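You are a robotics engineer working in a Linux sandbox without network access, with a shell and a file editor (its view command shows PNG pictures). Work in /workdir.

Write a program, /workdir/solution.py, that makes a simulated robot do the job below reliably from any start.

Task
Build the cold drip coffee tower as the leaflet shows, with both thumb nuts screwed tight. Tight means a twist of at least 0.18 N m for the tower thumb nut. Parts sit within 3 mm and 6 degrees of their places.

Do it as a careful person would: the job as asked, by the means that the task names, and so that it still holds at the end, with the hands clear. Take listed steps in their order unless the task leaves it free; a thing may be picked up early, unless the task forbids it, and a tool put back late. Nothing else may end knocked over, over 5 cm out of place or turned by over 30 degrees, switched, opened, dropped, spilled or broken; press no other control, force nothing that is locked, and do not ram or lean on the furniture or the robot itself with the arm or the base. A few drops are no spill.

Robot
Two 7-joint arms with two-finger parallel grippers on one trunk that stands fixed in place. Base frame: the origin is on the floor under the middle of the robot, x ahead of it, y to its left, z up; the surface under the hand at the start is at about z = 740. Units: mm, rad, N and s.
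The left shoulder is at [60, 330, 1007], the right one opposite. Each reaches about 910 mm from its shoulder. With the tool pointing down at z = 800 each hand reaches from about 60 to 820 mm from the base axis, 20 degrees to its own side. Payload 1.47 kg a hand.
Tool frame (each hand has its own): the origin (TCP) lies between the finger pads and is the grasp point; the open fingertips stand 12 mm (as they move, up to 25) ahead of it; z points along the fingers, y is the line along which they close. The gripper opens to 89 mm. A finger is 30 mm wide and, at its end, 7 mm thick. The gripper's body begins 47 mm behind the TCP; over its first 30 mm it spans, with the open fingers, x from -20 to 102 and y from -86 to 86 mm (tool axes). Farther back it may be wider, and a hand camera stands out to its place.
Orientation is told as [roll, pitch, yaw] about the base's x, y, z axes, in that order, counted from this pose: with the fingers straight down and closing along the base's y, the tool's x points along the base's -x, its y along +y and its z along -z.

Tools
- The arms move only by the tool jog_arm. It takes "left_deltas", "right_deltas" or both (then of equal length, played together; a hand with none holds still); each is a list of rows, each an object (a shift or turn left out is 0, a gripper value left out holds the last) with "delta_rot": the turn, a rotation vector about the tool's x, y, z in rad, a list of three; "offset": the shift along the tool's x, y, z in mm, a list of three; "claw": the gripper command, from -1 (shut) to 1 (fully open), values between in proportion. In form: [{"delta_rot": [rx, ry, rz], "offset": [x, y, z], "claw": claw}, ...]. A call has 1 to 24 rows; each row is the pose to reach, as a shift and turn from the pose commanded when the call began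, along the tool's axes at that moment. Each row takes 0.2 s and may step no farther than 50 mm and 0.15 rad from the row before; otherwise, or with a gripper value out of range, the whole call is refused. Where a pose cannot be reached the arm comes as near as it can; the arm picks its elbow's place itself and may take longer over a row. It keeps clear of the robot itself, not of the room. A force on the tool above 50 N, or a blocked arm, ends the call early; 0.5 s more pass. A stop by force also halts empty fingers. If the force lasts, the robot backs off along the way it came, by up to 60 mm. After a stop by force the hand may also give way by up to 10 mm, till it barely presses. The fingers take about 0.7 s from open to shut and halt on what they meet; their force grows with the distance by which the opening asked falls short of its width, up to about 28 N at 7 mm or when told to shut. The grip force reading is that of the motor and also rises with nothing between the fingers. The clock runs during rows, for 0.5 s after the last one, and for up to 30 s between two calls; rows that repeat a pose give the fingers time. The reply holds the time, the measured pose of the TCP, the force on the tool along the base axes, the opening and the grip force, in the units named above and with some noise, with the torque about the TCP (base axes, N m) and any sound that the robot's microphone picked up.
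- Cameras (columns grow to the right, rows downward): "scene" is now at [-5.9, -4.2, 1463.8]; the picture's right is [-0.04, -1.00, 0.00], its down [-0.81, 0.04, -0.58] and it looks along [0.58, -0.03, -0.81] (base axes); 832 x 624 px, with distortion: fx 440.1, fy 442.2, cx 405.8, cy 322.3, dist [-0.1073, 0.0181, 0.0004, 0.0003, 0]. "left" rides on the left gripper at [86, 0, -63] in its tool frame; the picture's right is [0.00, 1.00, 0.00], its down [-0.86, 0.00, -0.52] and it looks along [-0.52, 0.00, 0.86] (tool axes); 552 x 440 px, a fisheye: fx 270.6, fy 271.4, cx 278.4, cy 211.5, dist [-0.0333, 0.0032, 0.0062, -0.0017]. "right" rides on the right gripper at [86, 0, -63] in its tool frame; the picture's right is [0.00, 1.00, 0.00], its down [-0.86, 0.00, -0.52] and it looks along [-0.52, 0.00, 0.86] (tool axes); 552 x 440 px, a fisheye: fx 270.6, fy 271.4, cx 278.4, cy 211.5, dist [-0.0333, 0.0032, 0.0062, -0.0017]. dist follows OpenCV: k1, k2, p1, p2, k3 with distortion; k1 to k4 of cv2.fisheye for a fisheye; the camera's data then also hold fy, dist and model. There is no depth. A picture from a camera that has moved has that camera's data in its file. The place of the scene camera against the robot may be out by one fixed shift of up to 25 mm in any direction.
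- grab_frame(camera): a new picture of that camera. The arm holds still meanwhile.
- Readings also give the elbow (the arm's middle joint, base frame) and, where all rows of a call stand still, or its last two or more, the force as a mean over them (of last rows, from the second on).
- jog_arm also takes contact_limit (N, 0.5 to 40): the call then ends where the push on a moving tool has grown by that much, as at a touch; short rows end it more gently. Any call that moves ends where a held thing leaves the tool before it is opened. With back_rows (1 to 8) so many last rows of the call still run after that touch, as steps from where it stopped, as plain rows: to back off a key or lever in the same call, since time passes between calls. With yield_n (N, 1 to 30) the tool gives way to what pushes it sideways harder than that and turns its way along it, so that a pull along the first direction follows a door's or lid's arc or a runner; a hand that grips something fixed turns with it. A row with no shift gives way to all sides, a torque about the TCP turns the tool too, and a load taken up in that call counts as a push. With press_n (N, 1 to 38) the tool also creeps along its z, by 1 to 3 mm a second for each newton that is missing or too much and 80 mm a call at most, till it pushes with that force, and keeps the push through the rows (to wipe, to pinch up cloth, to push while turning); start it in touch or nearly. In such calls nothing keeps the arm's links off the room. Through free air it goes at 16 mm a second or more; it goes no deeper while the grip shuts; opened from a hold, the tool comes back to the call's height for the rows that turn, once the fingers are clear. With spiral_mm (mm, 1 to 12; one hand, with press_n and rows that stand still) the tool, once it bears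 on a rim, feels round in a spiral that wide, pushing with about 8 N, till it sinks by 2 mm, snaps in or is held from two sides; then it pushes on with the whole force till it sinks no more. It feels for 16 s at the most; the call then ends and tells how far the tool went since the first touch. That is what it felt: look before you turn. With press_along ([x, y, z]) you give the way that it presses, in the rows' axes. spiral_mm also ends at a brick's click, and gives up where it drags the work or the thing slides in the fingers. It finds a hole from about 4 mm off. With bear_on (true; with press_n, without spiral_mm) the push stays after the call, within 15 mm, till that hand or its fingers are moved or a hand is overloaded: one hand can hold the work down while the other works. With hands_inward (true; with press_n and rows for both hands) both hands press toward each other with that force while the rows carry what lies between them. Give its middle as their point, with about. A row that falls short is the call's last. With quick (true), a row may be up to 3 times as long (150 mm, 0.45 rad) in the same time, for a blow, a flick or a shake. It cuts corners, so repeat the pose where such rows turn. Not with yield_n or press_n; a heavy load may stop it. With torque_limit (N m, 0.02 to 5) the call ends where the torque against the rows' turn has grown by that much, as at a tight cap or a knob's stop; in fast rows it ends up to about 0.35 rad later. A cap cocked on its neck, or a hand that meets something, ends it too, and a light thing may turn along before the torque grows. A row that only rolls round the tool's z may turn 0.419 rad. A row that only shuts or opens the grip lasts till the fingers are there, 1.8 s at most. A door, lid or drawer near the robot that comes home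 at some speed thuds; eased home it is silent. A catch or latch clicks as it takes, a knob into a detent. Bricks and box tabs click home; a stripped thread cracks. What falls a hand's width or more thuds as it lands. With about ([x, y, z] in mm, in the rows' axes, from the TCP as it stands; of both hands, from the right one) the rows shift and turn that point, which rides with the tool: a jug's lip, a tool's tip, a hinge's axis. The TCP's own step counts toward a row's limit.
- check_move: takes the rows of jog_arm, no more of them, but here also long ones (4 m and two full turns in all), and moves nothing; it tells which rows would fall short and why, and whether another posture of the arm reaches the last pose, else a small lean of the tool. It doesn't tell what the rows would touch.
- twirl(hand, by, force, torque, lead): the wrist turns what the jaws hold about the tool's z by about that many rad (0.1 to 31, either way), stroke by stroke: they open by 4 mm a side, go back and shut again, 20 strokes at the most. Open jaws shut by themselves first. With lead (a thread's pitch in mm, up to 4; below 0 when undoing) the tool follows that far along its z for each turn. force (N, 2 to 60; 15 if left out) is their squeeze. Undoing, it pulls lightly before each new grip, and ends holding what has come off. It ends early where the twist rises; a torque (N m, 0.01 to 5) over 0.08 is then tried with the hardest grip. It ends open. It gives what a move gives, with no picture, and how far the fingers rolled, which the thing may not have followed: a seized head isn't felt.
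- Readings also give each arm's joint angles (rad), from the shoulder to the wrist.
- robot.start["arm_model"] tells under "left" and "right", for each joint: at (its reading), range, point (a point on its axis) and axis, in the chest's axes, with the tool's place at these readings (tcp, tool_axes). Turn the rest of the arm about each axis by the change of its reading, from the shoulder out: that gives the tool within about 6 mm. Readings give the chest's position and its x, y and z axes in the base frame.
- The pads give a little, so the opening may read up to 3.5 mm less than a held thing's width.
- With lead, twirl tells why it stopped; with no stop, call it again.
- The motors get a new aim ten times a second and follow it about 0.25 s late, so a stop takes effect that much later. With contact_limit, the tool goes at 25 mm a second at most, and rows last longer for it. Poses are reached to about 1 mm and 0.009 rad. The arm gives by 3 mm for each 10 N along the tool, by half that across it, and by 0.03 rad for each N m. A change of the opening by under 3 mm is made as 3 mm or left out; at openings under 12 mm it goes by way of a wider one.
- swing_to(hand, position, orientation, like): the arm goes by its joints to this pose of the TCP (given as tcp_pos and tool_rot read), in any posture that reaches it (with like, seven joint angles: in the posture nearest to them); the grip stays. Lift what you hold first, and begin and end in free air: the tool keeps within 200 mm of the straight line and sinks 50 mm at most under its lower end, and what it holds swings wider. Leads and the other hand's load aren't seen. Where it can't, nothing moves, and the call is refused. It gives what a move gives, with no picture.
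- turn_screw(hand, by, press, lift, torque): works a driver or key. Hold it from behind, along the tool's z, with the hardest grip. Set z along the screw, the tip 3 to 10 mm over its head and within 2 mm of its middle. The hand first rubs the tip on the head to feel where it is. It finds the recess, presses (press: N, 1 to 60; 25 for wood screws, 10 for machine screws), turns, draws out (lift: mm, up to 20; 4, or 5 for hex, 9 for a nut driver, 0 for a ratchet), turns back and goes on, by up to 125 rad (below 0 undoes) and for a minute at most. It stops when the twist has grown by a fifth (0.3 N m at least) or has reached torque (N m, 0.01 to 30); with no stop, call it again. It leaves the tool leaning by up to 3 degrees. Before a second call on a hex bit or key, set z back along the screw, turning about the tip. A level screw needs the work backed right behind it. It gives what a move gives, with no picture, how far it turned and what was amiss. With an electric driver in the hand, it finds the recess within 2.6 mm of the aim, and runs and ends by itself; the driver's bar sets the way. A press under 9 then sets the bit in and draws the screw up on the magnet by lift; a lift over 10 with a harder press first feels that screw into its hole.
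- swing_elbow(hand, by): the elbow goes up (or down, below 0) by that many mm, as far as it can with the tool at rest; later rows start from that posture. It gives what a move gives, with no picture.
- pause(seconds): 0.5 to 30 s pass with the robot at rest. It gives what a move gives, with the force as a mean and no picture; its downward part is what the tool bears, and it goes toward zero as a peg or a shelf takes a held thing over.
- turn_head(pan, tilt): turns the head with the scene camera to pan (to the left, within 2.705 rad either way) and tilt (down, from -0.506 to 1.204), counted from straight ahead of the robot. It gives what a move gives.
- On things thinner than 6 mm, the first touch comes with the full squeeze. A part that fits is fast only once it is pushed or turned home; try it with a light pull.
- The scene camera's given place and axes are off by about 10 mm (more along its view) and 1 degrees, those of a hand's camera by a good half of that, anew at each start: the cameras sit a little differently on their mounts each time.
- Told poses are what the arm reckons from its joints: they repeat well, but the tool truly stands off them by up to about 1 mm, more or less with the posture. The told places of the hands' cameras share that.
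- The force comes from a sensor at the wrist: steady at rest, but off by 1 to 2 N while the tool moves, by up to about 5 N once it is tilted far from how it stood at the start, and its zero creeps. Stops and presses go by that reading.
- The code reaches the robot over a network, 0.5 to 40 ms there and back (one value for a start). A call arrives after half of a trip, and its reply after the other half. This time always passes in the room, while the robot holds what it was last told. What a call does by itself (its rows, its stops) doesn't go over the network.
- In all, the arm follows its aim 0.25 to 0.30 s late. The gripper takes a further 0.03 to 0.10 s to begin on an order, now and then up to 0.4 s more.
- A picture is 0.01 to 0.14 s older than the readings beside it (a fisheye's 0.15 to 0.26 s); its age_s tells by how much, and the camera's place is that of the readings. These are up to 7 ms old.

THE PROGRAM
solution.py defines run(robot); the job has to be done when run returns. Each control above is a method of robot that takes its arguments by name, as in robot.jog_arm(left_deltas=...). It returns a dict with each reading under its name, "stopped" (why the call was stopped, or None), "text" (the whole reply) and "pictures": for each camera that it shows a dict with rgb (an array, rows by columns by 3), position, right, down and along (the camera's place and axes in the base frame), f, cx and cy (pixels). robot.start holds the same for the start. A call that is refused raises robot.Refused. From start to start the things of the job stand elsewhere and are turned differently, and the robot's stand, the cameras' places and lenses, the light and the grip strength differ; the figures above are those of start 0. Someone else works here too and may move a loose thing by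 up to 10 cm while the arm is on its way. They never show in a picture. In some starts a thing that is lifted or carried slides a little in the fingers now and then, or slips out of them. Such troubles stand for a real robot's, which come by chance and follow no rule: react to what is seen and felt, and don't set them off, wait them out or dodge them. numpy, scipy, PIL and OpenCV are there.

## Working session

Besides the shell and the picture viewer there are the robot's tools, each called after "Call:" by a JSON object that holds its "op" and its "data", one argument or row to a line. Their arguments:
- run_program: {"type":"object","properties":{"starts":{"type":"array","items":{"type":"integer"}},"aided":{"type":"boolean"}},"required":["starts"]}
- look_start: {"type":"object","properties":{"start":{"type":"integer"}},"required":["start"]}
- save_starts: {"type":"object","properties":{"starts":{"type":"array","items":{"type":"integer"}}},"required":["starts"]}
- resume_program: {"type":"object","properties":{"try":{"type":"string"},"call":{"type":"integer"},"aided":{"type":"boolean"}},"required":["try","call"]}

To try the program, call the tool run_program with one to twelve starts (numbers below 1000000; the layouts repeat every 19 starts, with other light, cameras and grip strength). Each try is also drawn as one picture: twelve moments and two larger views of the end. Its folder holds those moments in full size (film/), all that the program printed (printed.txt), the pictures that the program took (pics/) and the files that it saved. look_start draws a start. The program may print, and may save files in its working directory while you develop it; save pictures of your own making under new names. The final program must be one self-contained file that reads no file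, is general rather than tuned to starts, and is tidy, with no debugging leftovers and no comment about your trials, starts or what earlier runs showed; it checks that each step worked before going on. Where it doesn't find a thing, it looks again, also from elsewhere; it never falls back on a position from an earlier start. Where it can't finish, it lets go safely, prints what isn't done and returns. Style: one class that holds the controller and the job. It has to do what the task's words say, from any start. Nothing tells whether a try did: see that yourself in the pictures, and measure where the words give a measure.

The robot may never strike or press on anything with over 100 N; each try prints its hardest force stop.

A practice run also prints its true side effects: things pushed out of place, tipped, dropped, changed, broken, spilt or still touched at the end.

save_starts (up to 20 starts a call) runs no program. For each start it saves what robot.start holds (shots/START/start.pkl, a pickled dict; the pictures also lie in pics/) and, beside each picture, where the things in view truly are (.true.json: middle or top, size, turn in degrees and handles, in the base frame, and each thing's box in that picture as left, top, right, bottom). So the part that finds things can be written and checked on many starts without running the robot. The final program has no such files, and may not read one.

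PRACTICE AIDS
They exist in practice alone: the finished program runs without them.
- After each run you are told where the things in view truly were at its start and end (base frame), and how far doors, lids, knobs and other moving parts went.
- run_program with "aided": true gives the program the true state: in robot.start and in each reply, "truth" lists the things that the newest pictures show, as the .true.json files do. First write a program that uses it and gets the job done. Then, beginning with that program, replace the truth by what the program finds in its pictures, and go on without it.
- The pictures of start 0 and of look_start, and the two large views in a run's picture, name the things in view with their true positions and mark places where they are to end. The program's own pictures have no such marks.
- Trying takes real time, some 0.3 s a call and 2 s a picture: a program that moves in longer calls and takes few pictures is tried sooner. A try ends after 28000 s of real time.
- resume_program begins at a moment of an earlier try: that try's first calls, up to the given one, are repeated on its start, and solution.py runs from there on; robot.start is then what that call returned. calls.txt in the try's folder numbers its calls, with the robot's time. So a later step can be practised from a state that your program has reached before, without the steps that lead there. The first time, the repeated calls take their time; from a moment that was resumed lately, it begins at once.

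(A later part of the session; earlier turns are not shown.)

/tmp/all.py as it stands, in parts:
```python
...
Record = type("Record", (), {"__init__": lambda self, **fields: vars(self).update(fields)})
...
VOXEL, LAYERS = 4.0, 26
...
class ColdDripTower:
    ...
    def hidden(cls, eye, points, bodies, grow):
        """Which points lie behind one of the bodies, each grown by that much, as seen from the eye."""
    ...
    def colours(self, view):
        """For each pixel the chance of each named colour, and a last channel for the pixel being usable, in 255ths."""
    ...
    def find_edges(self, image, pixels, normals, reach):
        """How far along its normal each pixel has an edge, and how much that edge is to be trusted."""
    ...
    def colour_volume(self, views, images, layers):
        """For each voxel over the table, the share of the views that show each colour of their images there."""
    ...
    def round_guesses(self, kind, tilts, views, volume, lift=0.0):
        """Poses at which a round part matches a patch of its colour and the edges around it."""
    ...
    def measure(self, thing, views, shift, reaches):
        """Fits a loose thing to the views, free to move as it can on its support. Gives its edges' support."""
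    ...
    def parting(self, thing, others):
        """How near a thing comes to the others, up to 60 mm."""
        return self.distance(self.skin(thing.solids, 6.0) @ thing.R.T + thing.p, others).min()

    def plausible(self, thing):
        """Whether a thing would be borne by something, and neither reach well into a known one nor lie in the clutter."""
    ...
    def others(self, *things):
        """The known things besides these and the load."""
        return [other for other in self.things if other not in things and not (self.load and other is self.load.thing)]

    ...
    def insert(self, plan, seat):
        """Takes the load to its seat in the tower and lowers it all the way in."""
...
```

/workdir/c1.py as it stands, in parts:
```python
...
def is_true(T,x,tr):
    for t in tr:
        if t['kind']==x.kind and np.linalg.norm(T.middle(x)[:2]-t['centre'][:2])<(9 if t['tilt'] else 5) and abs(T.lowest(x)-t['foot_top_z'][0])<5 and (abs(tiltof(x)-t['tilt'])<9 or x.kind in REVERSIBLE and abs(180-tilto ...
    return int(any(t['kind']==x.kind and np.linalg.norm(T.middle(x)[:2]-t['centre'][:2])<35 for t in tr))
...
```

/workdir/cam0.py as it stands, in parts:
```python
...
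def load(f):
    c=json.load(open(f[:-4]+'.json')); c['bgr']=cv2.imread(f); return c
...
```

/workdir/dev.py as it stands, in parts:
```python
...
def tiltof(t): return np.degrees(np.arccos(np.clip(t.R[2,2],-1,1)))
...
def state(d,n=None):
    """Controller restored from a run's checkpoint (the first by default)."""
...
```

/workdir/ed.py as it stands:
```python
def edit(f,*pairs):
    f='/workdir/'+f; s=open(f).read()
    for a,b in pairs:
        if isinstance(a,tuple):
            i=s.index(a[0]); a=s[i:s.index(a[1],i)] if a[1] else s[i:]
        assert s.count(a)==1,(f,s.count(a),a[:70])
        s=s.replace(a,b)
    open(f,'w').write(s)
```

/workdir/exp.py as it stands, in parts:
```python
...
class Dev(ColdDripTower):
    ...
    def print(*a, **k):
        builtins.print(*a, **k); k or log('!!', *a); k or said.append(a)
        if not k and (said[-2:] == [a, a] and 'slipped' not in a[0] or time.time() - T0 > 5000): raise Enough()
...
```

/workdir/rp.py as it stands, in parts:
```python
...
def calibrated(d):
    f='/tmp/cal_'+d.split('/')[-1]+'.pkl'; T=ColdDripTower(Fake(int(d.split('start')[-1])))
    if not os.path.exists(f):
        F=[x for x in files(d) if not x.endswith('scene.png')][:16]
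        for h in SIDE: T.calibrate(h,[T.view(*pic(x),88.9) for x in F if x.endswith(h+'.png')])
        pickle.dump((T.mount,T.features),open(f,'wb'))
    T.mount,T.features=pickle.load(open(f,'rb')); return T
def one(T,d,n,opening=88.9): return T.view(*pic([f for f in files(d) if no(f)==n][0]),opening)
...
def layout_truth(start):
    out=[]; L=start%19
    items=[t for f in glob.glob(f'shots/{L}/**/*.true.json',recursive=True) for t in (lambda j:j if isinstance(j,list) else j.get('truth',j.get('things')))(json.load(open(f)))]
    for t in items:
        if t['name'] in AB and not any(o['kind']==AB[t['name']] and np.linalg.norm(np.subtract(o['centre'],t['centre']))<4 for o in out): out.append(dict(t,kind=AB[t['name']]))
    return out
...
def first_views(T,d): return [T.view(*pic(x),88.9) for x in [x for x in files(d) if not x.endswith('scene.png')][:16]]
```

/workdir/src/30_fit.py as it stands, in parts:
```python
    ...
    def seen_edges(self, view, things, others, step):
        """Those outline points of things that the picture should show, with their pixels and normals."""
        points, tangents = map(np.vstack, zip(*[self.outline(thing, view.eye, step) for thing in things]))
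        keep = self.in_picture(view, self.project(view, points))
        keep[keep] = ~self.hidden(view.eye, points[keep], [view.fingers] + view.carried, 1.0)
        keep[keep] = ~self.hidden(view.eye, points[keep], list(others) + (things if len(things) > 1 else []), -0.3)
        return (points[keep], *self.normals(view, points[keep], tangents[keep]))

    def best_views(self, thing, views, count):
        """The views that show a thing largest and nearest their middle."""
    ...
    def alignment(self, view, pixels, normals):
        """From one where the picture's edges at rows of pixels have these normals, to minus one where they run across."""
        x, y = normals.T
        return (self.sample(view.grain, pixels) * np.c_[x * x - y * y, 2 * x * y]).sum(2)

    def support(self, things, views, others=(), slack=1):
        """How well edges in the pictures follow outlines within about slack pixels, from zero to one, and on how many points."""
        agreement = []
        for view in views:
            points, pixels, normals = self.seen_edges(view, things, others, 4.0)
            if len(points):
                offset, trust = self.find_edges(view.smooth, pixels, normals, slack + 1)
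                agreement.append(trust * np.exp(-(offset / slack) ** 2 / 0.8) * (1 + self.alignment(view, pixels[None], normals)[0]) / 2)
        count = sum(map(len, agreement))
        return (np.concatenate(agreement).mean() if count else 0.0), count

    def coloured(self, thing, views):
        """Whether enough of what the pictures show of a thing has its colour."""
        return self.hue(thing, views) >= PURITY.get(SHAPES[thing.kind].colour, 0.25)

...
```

View /workdir/pics/m.png

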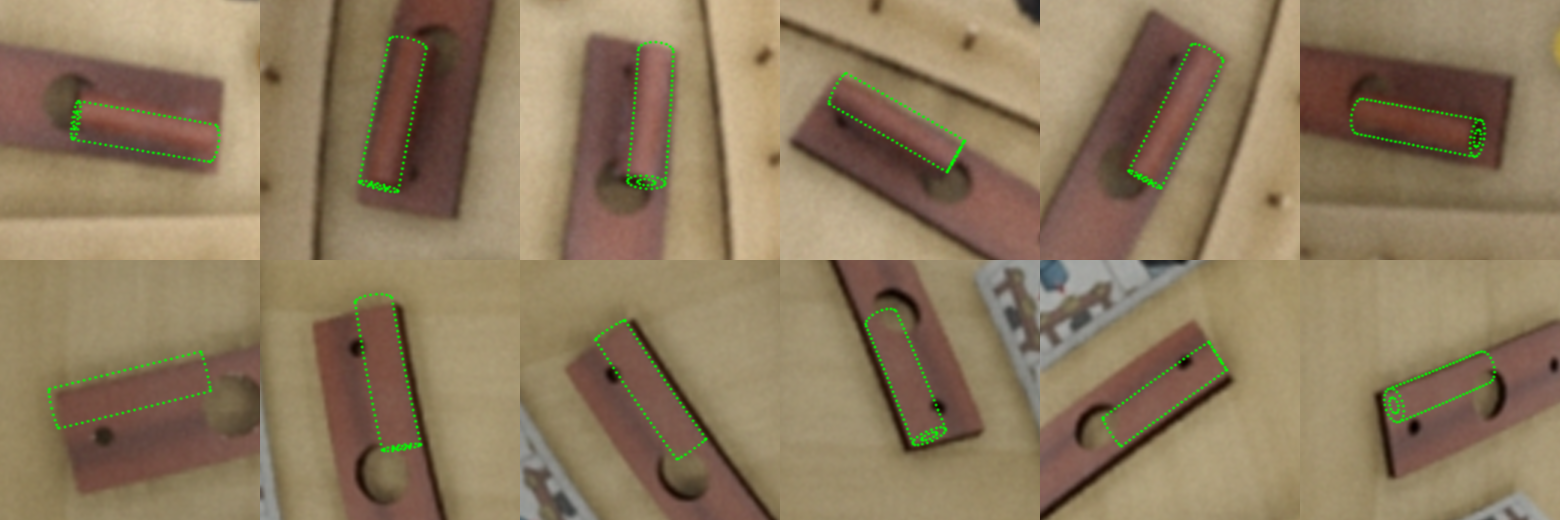

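```bash
cd /workdir && export OMP_NUM_THREADS=1; cat > /tmp/e7.py <<'E'
import sys; sys.path.insert(0,'/workdir')
from ed import edit
edit('src/30_fit.py',
(("    def support(self","    def coloured(self"),'''    def agreement(self, view, pixels, normals, slack=1):
        """For each pixel, from zero to one, how clearly the picture has an edge with that normal within about slack pixels."""
        if not len(pixels):
            return np.zeros(0)
        offset, trust = self.find_edges(view.smooth, pixels, normals, slack + 1)
        return trust * np.exp(-(offset / slack) ** 2 / 0.8) * (1 + self.alignment(view, pixels[None], normals)[0]) / 2

    def support(self, things, views, others=(), slack=1):
        """How well edges in the pictures follow the outlines of things, from zero to one, and on how many points."""
        agreement = np.concatenate([[]] + [self.agreement(view, *self.seen_edges(view, things, others, 4.0)[1:], slack) for view in views])
        return agreement.sum() / max(len(agreement), 1), len(agreement)

    def seen_through(self, thing, views):
        """How well the pictures show those edges of its neighbours that a thing should hide, from zero to one."""
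        near, agreement = [other for other in self.others(thing) if self.parting(thing, [other]) < 30], [np.zeros(15)]
        for view in self.best_views(thing, views, 7) if near else ():
            points, pixels, normals = self.seen_edges(view, near, [], 3.0)
            behind = self.hidden(view.eye, points, [thing], -2.0)
            agreement.append(self.agreement(view, pixels[behind], normals[behind]))
        return np.concatenate(agreement).mean()

'''))
E
python /tmp/e7.py; cat > c8.py <<'E'
from c1 import *
runs=[f[7:-4] for f in sorted(glob.glob('/tmp/g/*.pkl')) if int(f[:-4].split('start')[-1])%19 in (9,15)]+['027_start110','027_start123']
for r in runs[int(sys.argv[1])::2]:
    d='runs/'+r; T=calibrated(d); V=first_views(T,d); tr=layout_truth(int(d.split('start')[-1]))
    if r.startswith('027'): S=state(d); T.things,T.top=S.things,S.top
    else: st=pickle.load(open(f'/tmp/g/{r}.pkl','rb')); T.things=[Record(**t) for t in st['things']]; T.top=st['top']
    T.things=[t for t in T.things if not(t.kind=='post' and tiltof(t)>45)]
    vol=T.colour_volume(V,[T.colours(v) for v in V],LAYERS); G=T.round_guesses('post',(0,90),V,vol)
    for g in G: T.measure(g,V,4.0,(4,3,2)); g.score=T.measure(g,V,2.0,(2,1.5))
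    G=sorted([g for g in G if T.plausible(g) and T.coloured(g,V)],key=lambda g:-g.score)[:6]
    print(r,*[f"{'TRUE ' if is_true(T,g,tr)==2 else 'near ' if is_true(T,g,tr) else ''}{g.score:.2f}/{T.seen_through(g,V):.2f}" for g in G],'| real max',max((round(float(T.seen_through(t,V)),2),t.kind) for t in T.things if t.kind not in('beaker','cup','flask')),flush=True)
E
(python c8.py 0 > /tmp/c8_0.txt 2>&1 &); python c8.py 1; sleep 8; cat /tmp/c8_0.txt
```

```text
022_start9 TRUE 0.50/0.07 0.24/0.58 0.24/0.52 0.23/0.68 0.21/0.55 0.19/0.00 | real max (0.08, 'post')
023_start34 TRUE 0.38/0.05 0.26/0.32 0.24/0.34 0.23/0.61 0.20/0.00 0.20/0.70 | real max (0.12, 'lid')
024_start53 TRUE 0.45/0.05 0.26/0.61 0.25/0.73 0.24/0.72 0.21/0.62 0.21/0.00 | real max (0.13, 'lid')
026_start110 TRUE 0.27/0.28 0.25/0.40 0.23/0.39 0.22/0.47 0.20/0.58 near 0.18/0.31 | real max (0.13, 'lid')
027_start123 TRUE 0.42/0.06 0.26/0.48 0.25/0.47 0.25/0.56 0.24/0.61 0.22/0.50 | real max (0.09, 'lid')
020_start9 TRUE 0.52/0.07 0.27/0.46 0.26/0.67 0.24/0.43 0.20/0.52 0.20/0.55 | real max (0.09, 'lid')
023_start28 TRUE 0.49/0.05 0.28/0.52 0.26/0.53 0.24/0.42 0.22/0.68 0.20/0.48 | real max (0.09, 'lid')
024_start47 TRUE 0.53/0.06 0.25/0.69 0.24/0.44 0.22/0.55 0.20/0.00 0.20/0.54 | real max (0.12, 'post')
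026_start104 TRUE 0.49/0.06 0.25/0.58 0.23/0.58 0.23/0.53 0.23/0.68 0.23/0.59 | real max (0.13, 'lid')
027_start110 TRUE 0.29/0.33 0.28/0.43 0.24/0.48 0.21/0.60 0.21/0.62 near 0.18/0.34 | real max (0.14, 'lid')
```

```bash
cd /workdir && L=runs/027_start134/log.txt; n=$(grep -n "fingers missed" $L | cut -d: -f1); m=$(grep -n "== funnel" $L | head -1 | cut -d: -f1); sed -n "$((n-12)),${m}p" $L | grep -v "pic \|^found\|^truth" | awk '/== survey/{s=1;print;next} /^==|^!!|^pick/{s=0} !s' | sed 's/  */ /g' | cut -c1-230
```

```text
== beaker 16 0 call 40 real 226
 #41 check 'every row is in reach'
pick right beaker[741.2 -90.7 740. ]t0.0 tilt 12 grasp [ 1.3 0. 56.7] open 72 pick [ 737.18 -100.46 795.71 1.18 0.21 -0. ] place [ 620.27 -151.48 811.71 3.14 0.21 0. ]
 #42 jog_arm r t96 [737.1, -102.1, 865.3] [-0.001, -0.206, 1.178] F[0.3, 0.0, 0.1] w88.8 q[0.113, 0.902, 0.295, 1.068, -0.08, 1.061, 2.281]
 #43 jog_arm r t97 [737.1, -102.1, 865.4] [-0.001, -0.206, 1.178] F[0.3, -0.2, -0.1] w72.0 q[0.113, 0.902, 0.295, 1.068, -0.08, 1.061, 2.281]
 confirm beaker[740.3 -90.9 740.2]t0.0 s0.52 n126
 confirm beaker[740.3 -90.8 740.1]t0.0 s0.53 n126
 #45 jog_arm r t98 [736.7, -100.8, 860.1] [-0.001, -0.206, 1.178] F[0.4, -0.2, 0.1] w72.0 q[0.115, 0.906, 0.293, 1.075, -0.08, 1.051, 2.283]
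 #46 jog_arm r t102 [736.0, -100.5, 795.9] [0.0, -0.215, 1.178] F[0.1, -0.3, 0.2] w72.0 6.0 
 #47 jog_arm r t104 [736.0, -100.5, 795.9] [0.0, -0.215, 1.178] F[0.1, 0.0, 0.0] w0.0 q[0.091, 0.984, 0.321, 1.134, -0.12, 0.916, 2.285]
!! Setback: the fingers missed the beaker
== clear 47
 #48 jog_arm r t105 [736.0, -100.5, 795.9] [0.0, -0.215, 1.178] F[0.1, -0.1, 0.0] w63.9 q[0.091, 0.984, 0.321, 1.134, -0.12, 0.916, 2.285]
 #49 jog_arm r t111 [299.8, -398.9, 1101.0] [0.002, 0.002, 3.142] F[0.2, 0.0, 0.0] w63.9 q[-0.307, -0.768, 0.017, 2.293, 0.01, 1.614, -0.293]
 #50 swing_to r t112 [299.5, -400.2, 1100.0] [0.002, 0.002, 3.14] F[0.0, -0.1, 0.1] w63.9 q[-0.295, -0.768, 0.007, 2.295, 0.003, 1.613, -0.288]
== survey 50
== beaker 16 0 call 84 real 369
 #85 check 'every row is in reach'
pick right beaker[813.1 -88.2 740. ]t0.0 tilt 24 grasp [18.2 0. 54.4] open 72 pick [808.38 -90.96 797.14 0.53 0.42 -0. ] place [ 615.74 -151.55 813.14 3.14 0.42 -0. ]
 #86 jog_arm r t198 [574.6, -222.6, 1002.0] [-0.003, -0.257, 1.524] F[-0.2, -0.2, 0.6] w63.9 q[-0.347, 0.143, 0.482, 1.815, 0.204, 1.157, 1.669]
 #87 jog_arm r t201 [810.4, -93.5, 867.4] [-0.007, -0.417, 0.527] F[0.2, -0.3, 0.2] w63.9 q[0.194, 0.995, 0.173, 0.981, -0.065, 0.768, 2.913]
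 #88 jog_arm r t202 [810.3, -93.6, 867.2] [-0.007, -0.416, 0.527] F[0.4, -0.1, -0.1] w72.0 q[0.194, 0.995, 0.173, 0.981, -0.065, 0.768, 2.913]
 confirm beaker[810.4 -88.3 740.1]t0.0 s0.48 n126
 confirm beaker[810.4 -88.3 740. ]t0.0 s0.48 n126
 #90 jog_arm r t203 [804.9, -91.1, 861.9] [-0.002, -0.422, 0.523] F[0.3, -0.1, -0.2] w72.0 q[0.19, 0.97, 0.176, 1.042, -0.059, 0.726, 2.915]
 #91 jog_arm r t207 [806.0, -91.6, 796.8] [-0.002, -0.422, 0.532] F[0.2, -0.1, 0.2] w72.0 6.0 
 #92 jog_arm r t209 [805.9, -91.5, 797.4] [0.005, -0.415, 0.53] F[0.2, -0.2, 0.5] w54.0 q[0.175, 1.08, 0.204, 1.035, -0.096, 0.637, 2.911]
 #93 jog_arm r t210 [806.0, -91.4, 867.4] [0.005, -0.415, 0.53] F[0.3, -0.1, -0.5] w54.0 q[0.18, 0.979, 0.199, 1.009, -0.073, 0.761, 2.909]
 #94 jog_arm r t214 [685.5, -129.7, 938.5] [0.003, -0.417, 1.654] F[0.1, 0.0, -0.9] w54.0 q[-0.211, 0.721, 0.59, 1.281, 0.038, 1.164, 1.716]
 #95 jog_arm r t218 [615.2, -152.0, 939.0] [0.0, -0.413, -3.138] F[-0.1, 0.0, -0.6] w54.0 q[-0.009, 0.96, 0.674, 0.782, -0.354, 1.899, 0.469]
 load [17. 0.6 54.7] change [-1.3 0.6 0. ] True s0.00 tilt 0.4 true off [ 0.4 0.6 -0.6] t0
 fit_tower base[ 609.4 -151.1 740. ]t0.0 s0.72 n416
 seat [ 609.3 -151.1 756. ] yaw 1.569
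 #97 jog_arm r t221 [616.4, -150.7, 885.1] [0.004, -0.426, -3.142] F[-0.4, 0.1, -0.4] w54.0 8.0 
 #98 jog_arm r t224 [616.0, -150.5, 825.2] [0.004, -0.426, -3.142] F[-0.3, 0.0, -0.2] w54.0 8.0 
 load [15.4 0.5 55.4] change [-1.6 -0.1 0.7] True s0.00 tilt 0.4 true off [ 1.7 1.2 -0.9] t1
 fit_tower base[ 609.5 -151.1 740. ]t0.0 s0.69 n688
 seat [ 609.4 -151.1 756. ] yaw 1.568
 #100 jog_arm r t226 [618.0, -149.7, 826.2] [0.007, -0.417, 3.142] F[-0.3, 0.0, -0.6] w54.0 8.0 
 load [15. 0.5 55.6] change [-0.4 0. 0.1] True s0.00 tilt 0.3 true off [ 1.9 0.5 -0.8] t0
 fit_tower base[ 609.4 -151. 740. ]t0.0 s0.66 n961
 seat [ 609.4 -151. 756. ] yaw 1.568
 #102 jog_arm r t228 [617.8, -150.9, 826.1] [-0.003, -0.416, -3.138] F[-0.2, 0.1, -0.4] w54.0 8.0 
 #103 jog_arm r t230 [618.6, -151.3, 819.5] [-0.003, -0.416, -3.138] F[-0.3, 0.3, 0.3] w54.0 4.5 stopped in row 10 (right hand): the force on the tool change
 sink to 748.2 -> [ 609.8 -151.7 762.6] True
 #104 jog_arm r t232 [618.6, -151.3, 819.5] [-0.003, -0.416, -3.138] F[-0.3, 0.1, 0.5] w54.0 4.5 stopped in row 4 (right hand): the force on the tool changed
 sink to 745.0 -> [ 609.8 -151.7 762.6] True
 #105 jog_arm r t233 [619.6, -150.6, 822.1] [-0.003, -0.416, -3.138] F[-0.3, 0.0, -0.6] w54.0 q[-0.077, 1.038, 0.67, 1.019, -0.396, 1.621, 0.483]
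 #106 jog_arm r t235 [619.4, -150.6, 819.6] [-0.002, -0.416, -3.138] F[-0.2, 0.1, 0.5] w54.0 4.5 stopped in row 7 (right hand): the force on the tool changed
 sink to 745.0 -> [ 610.6 -151. 762.7] True
 #107 jog_arm r t236 [619.4, -150.5, 822.4] [-0.003, -0.416, -3.138] F[-0.4, 0.1, -0.4] w54.0 q[-0.075, 1.037, 0.668, 1.021, -0.394, 1.62, 0.483]
 #108 jog_arm r t238 [619.2, -150.3, 819.5] [-0.002, -0.416, -3.138] F[-0.2, 0.0, 0.5] w54.0 4.5 stopped in row 7 (right hand): the force on the tool changed
 sink to 745.0 -> [ 610.4 -150.7 762.6] True
 #109 jog_arm r t240 [618.0, -150.3, 822.4] [-0.003, -0.416, -3.138] F[-0.3, 0.0, -0.7] w54.0 q[-0.079, 1.031, 0.667, 1.031, -0.391, 1.614, 0.483]
 #110 jog_arm r t242 [618.2, -150.0, 819.5] [-0.003, -0.414, -3.138] F[-0.4, 0.3, 0.5] w54.0 4.5 stopped in row 7 (right hand): the force on the tool changed
 sink to 745.0 -> [ 609.6 -150.4 762.6] True
 #111 jog_arm r t243 [617.5, -151.6, 822.0] [-0.005, -0.422, -3.136] F[-0.2, 0.0, -0.4] w54.0 q[-0.075, 1.037, 0.663, 1.023, -0.386, 1.623, 0.478]
 #112 jog_arm r t245 [617.4, -152.2, 817.7] [-0.005, -0.422, -3.138] F[-0.2, 0.1, 0.3] w54.0 4.5 stopped in row 10 (right hand): the force on the tool change
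 sink to 745.0 -> [ 608.3 -152.5 760.9] True
 #113 jog_arm r t247 [617.4, -152.1, 817.7] [-0.004, -0.422, -3.138] F[-0.3, 0.0, 0.5] w54.0 4.5 stopped in row 4 (right hand): the force on the tool changed
 sink to 745.0 -> [ 608.3 -152.4 760.9] True
 #114 jog_arm r t248 [618.3, -152.3, 820.1] [-0.005, -0.422, -3.136] F[-0.4, 0.2, -0.6] w54.0 q[-0.073, 1.038, 0.656, 1.019, -0.384, 1.621, 0.475]
 #115 jog_arm r t250 [618.4, -152.1, 819.6] [-0.005, -0.422, -3.138] F[-0.5, -0.1, 0.6] w54.0 4.5 stopped in row 5 (right hand): the force on the tool changed
 sink to 745.0 -> [ 609.3 -152.4 762.8] True
 #116 jog_arm r t251 [617.4, -151.0, 821.2] [-0.005, -0.423, -3.137] F[-0.5, 0.0, -0.2] w54.0 q[-0.072, 1.035, 0.656, 1.023, -0.382, 1.621, 0.476]
 #117 jog_arm r t254 [618.0, -150.8, 813.7] [-0.005, -0.422, -3.138] F[-0.5, 0.2, 0.5] w54.0 4.5 stopped in row 12 (right hand): the force on the tool change
 sink to 745.0 -> [ 608.9 -151.1 756.9] True
 centre [ 608.9 -151.1 756.9] -> [ 608.9 -151.1 756.9] axis [ 609.4 -151. 740. ]
 #118 jog_arm r t255 [618.0, -150.8, 813.6] [-0.005, -0.422, -3.138] F[-0.4, 0.2, 0.1] w63.9 q[-0.07, 1.044, 0.649, 1.026, -0.382, 1.607, 0.476]
 #119 jog_arm r t257 [618.2, -151.0, 848.5] [-0.005, -0.422, -3.138] F[-0.3, -0.1, -0.2] w63.9 q[-0.058, 1.009, 0.651, 0.981, -0.363, 1.679, 0.471]
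 sits beaker[ 609.7 -151.2 756.3]t0.4 s0.45 n105
!! Setback: there is no free way for the right hand
== clear 120
 #121 jog_arm r t263 [616.3, -150.9, 972.5] [-0.011, -0.419, -3.142] F[-0.4, -0.3, 0.3] w63.9 q[0.154, 1.077, 0.518, 0.386, -0.286, 2.11, 0.403]
!! Setback: the right arm fell short of a pose
== clear 121
 #122 jog_arm r t266 [300.1, -400.7, 1099.8] [0.004, 0.003, -3.137] F[0.3, -0.3, 0.0] w63.9 q[-0.576, -0.785, 0.173, 2.293, 0.12, 1.621, -0.452]
 #123 swing_to r t267 [300.3, -400.5, 1099.4] [0.004, 0.002, -3.137] F[0.0, -0.1, 0.0] w63.9 q[-0.283, -0.766, 0.002, 2.295, -0.003, 1.609, -0.288]
== survey 123
== funnel 65 0 call 157 real 580
```

```bash
cd /workdir && wc -l src/*.py && cat build.sh
```

```text
[ctx5] done: carried occluder, least_turn settle, loosen(), stray_guesses/fillings (t23.py test), uint8 colours
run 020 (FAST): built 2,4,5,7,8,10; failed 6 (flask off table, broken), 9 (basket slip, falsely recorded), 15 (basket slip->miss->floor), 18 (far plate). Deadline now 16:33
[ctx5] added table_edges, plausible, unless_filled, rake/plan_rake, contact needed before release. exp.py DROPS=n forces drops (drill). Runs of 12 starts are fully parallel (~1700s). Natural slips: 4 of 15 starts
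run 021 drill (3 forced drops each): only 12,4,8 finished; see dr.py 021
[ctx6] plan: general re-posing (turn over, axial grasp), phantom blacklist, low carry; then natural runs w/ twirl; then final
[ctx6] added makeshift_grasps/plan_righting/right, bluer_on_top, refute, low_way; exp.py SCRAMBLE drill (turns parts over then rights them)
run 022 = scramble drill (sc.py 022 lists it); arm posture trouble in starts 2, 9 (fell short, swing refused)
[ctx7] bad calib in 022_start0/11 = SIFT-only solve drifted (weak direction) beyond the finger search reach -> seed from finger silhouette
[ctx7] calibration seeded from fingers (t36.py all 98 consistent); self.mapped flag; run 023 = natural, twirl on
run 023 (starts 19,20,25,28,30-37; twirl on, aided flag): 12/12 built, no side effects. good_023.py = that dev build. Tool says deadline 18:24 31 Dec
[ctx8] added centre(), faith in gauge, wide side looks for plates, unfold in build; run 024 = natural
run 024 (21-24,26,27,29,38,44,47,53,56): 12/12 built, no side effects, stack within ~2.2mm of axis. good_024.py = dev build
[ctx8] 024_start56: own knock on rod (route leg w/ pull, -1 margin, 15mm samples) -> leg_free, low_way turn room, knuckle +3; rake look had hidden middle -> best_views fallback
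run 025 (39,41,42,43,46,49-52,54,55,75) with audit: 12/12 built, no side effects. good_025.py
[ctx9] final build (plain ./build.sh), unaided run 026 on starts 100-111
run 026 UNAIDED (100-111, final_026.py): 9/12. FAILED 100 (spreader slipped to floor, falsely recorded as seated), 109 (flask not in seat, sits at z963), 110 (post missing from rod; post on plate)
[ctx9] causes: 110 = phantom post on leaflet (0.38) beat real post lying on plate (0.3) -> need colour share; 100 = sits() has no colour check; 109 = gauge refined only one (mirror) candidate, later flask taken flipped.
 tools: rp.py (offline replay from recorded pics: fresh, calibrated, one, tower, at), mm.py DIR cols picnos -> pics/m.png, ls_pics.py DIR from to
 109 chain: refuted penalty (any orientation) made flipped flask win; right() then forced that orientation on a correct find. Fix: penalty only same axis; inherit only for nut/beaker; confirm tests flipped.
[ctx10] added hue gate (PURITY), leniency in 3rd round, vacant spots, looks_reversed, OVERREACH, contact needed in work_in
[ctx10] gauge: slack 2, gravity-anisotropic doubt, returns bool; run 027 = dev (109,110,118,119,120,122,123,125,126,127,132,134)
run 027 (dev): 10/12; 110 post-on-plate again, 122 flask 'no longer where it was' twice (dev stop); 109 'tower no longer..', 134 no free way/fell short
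   132 src/00_head.py
   156 src/10_geom.py
   170 src/20_camera.py
    87 src/30_fit.py
   312 src/35_find.py
   242 src/40_arm.py
   269 src/50_plan.py
   196 src/55_track.py
   343 src/60_job.py
     3 src/99_tail.py
  1910 total
#!/bin/bash
cd /workdir; cat src/*.py > solution.py; [ "$1" = exp ] && cat exp.py >> solution.py; python -m py_compile solution.py && wc -l solution.py
```

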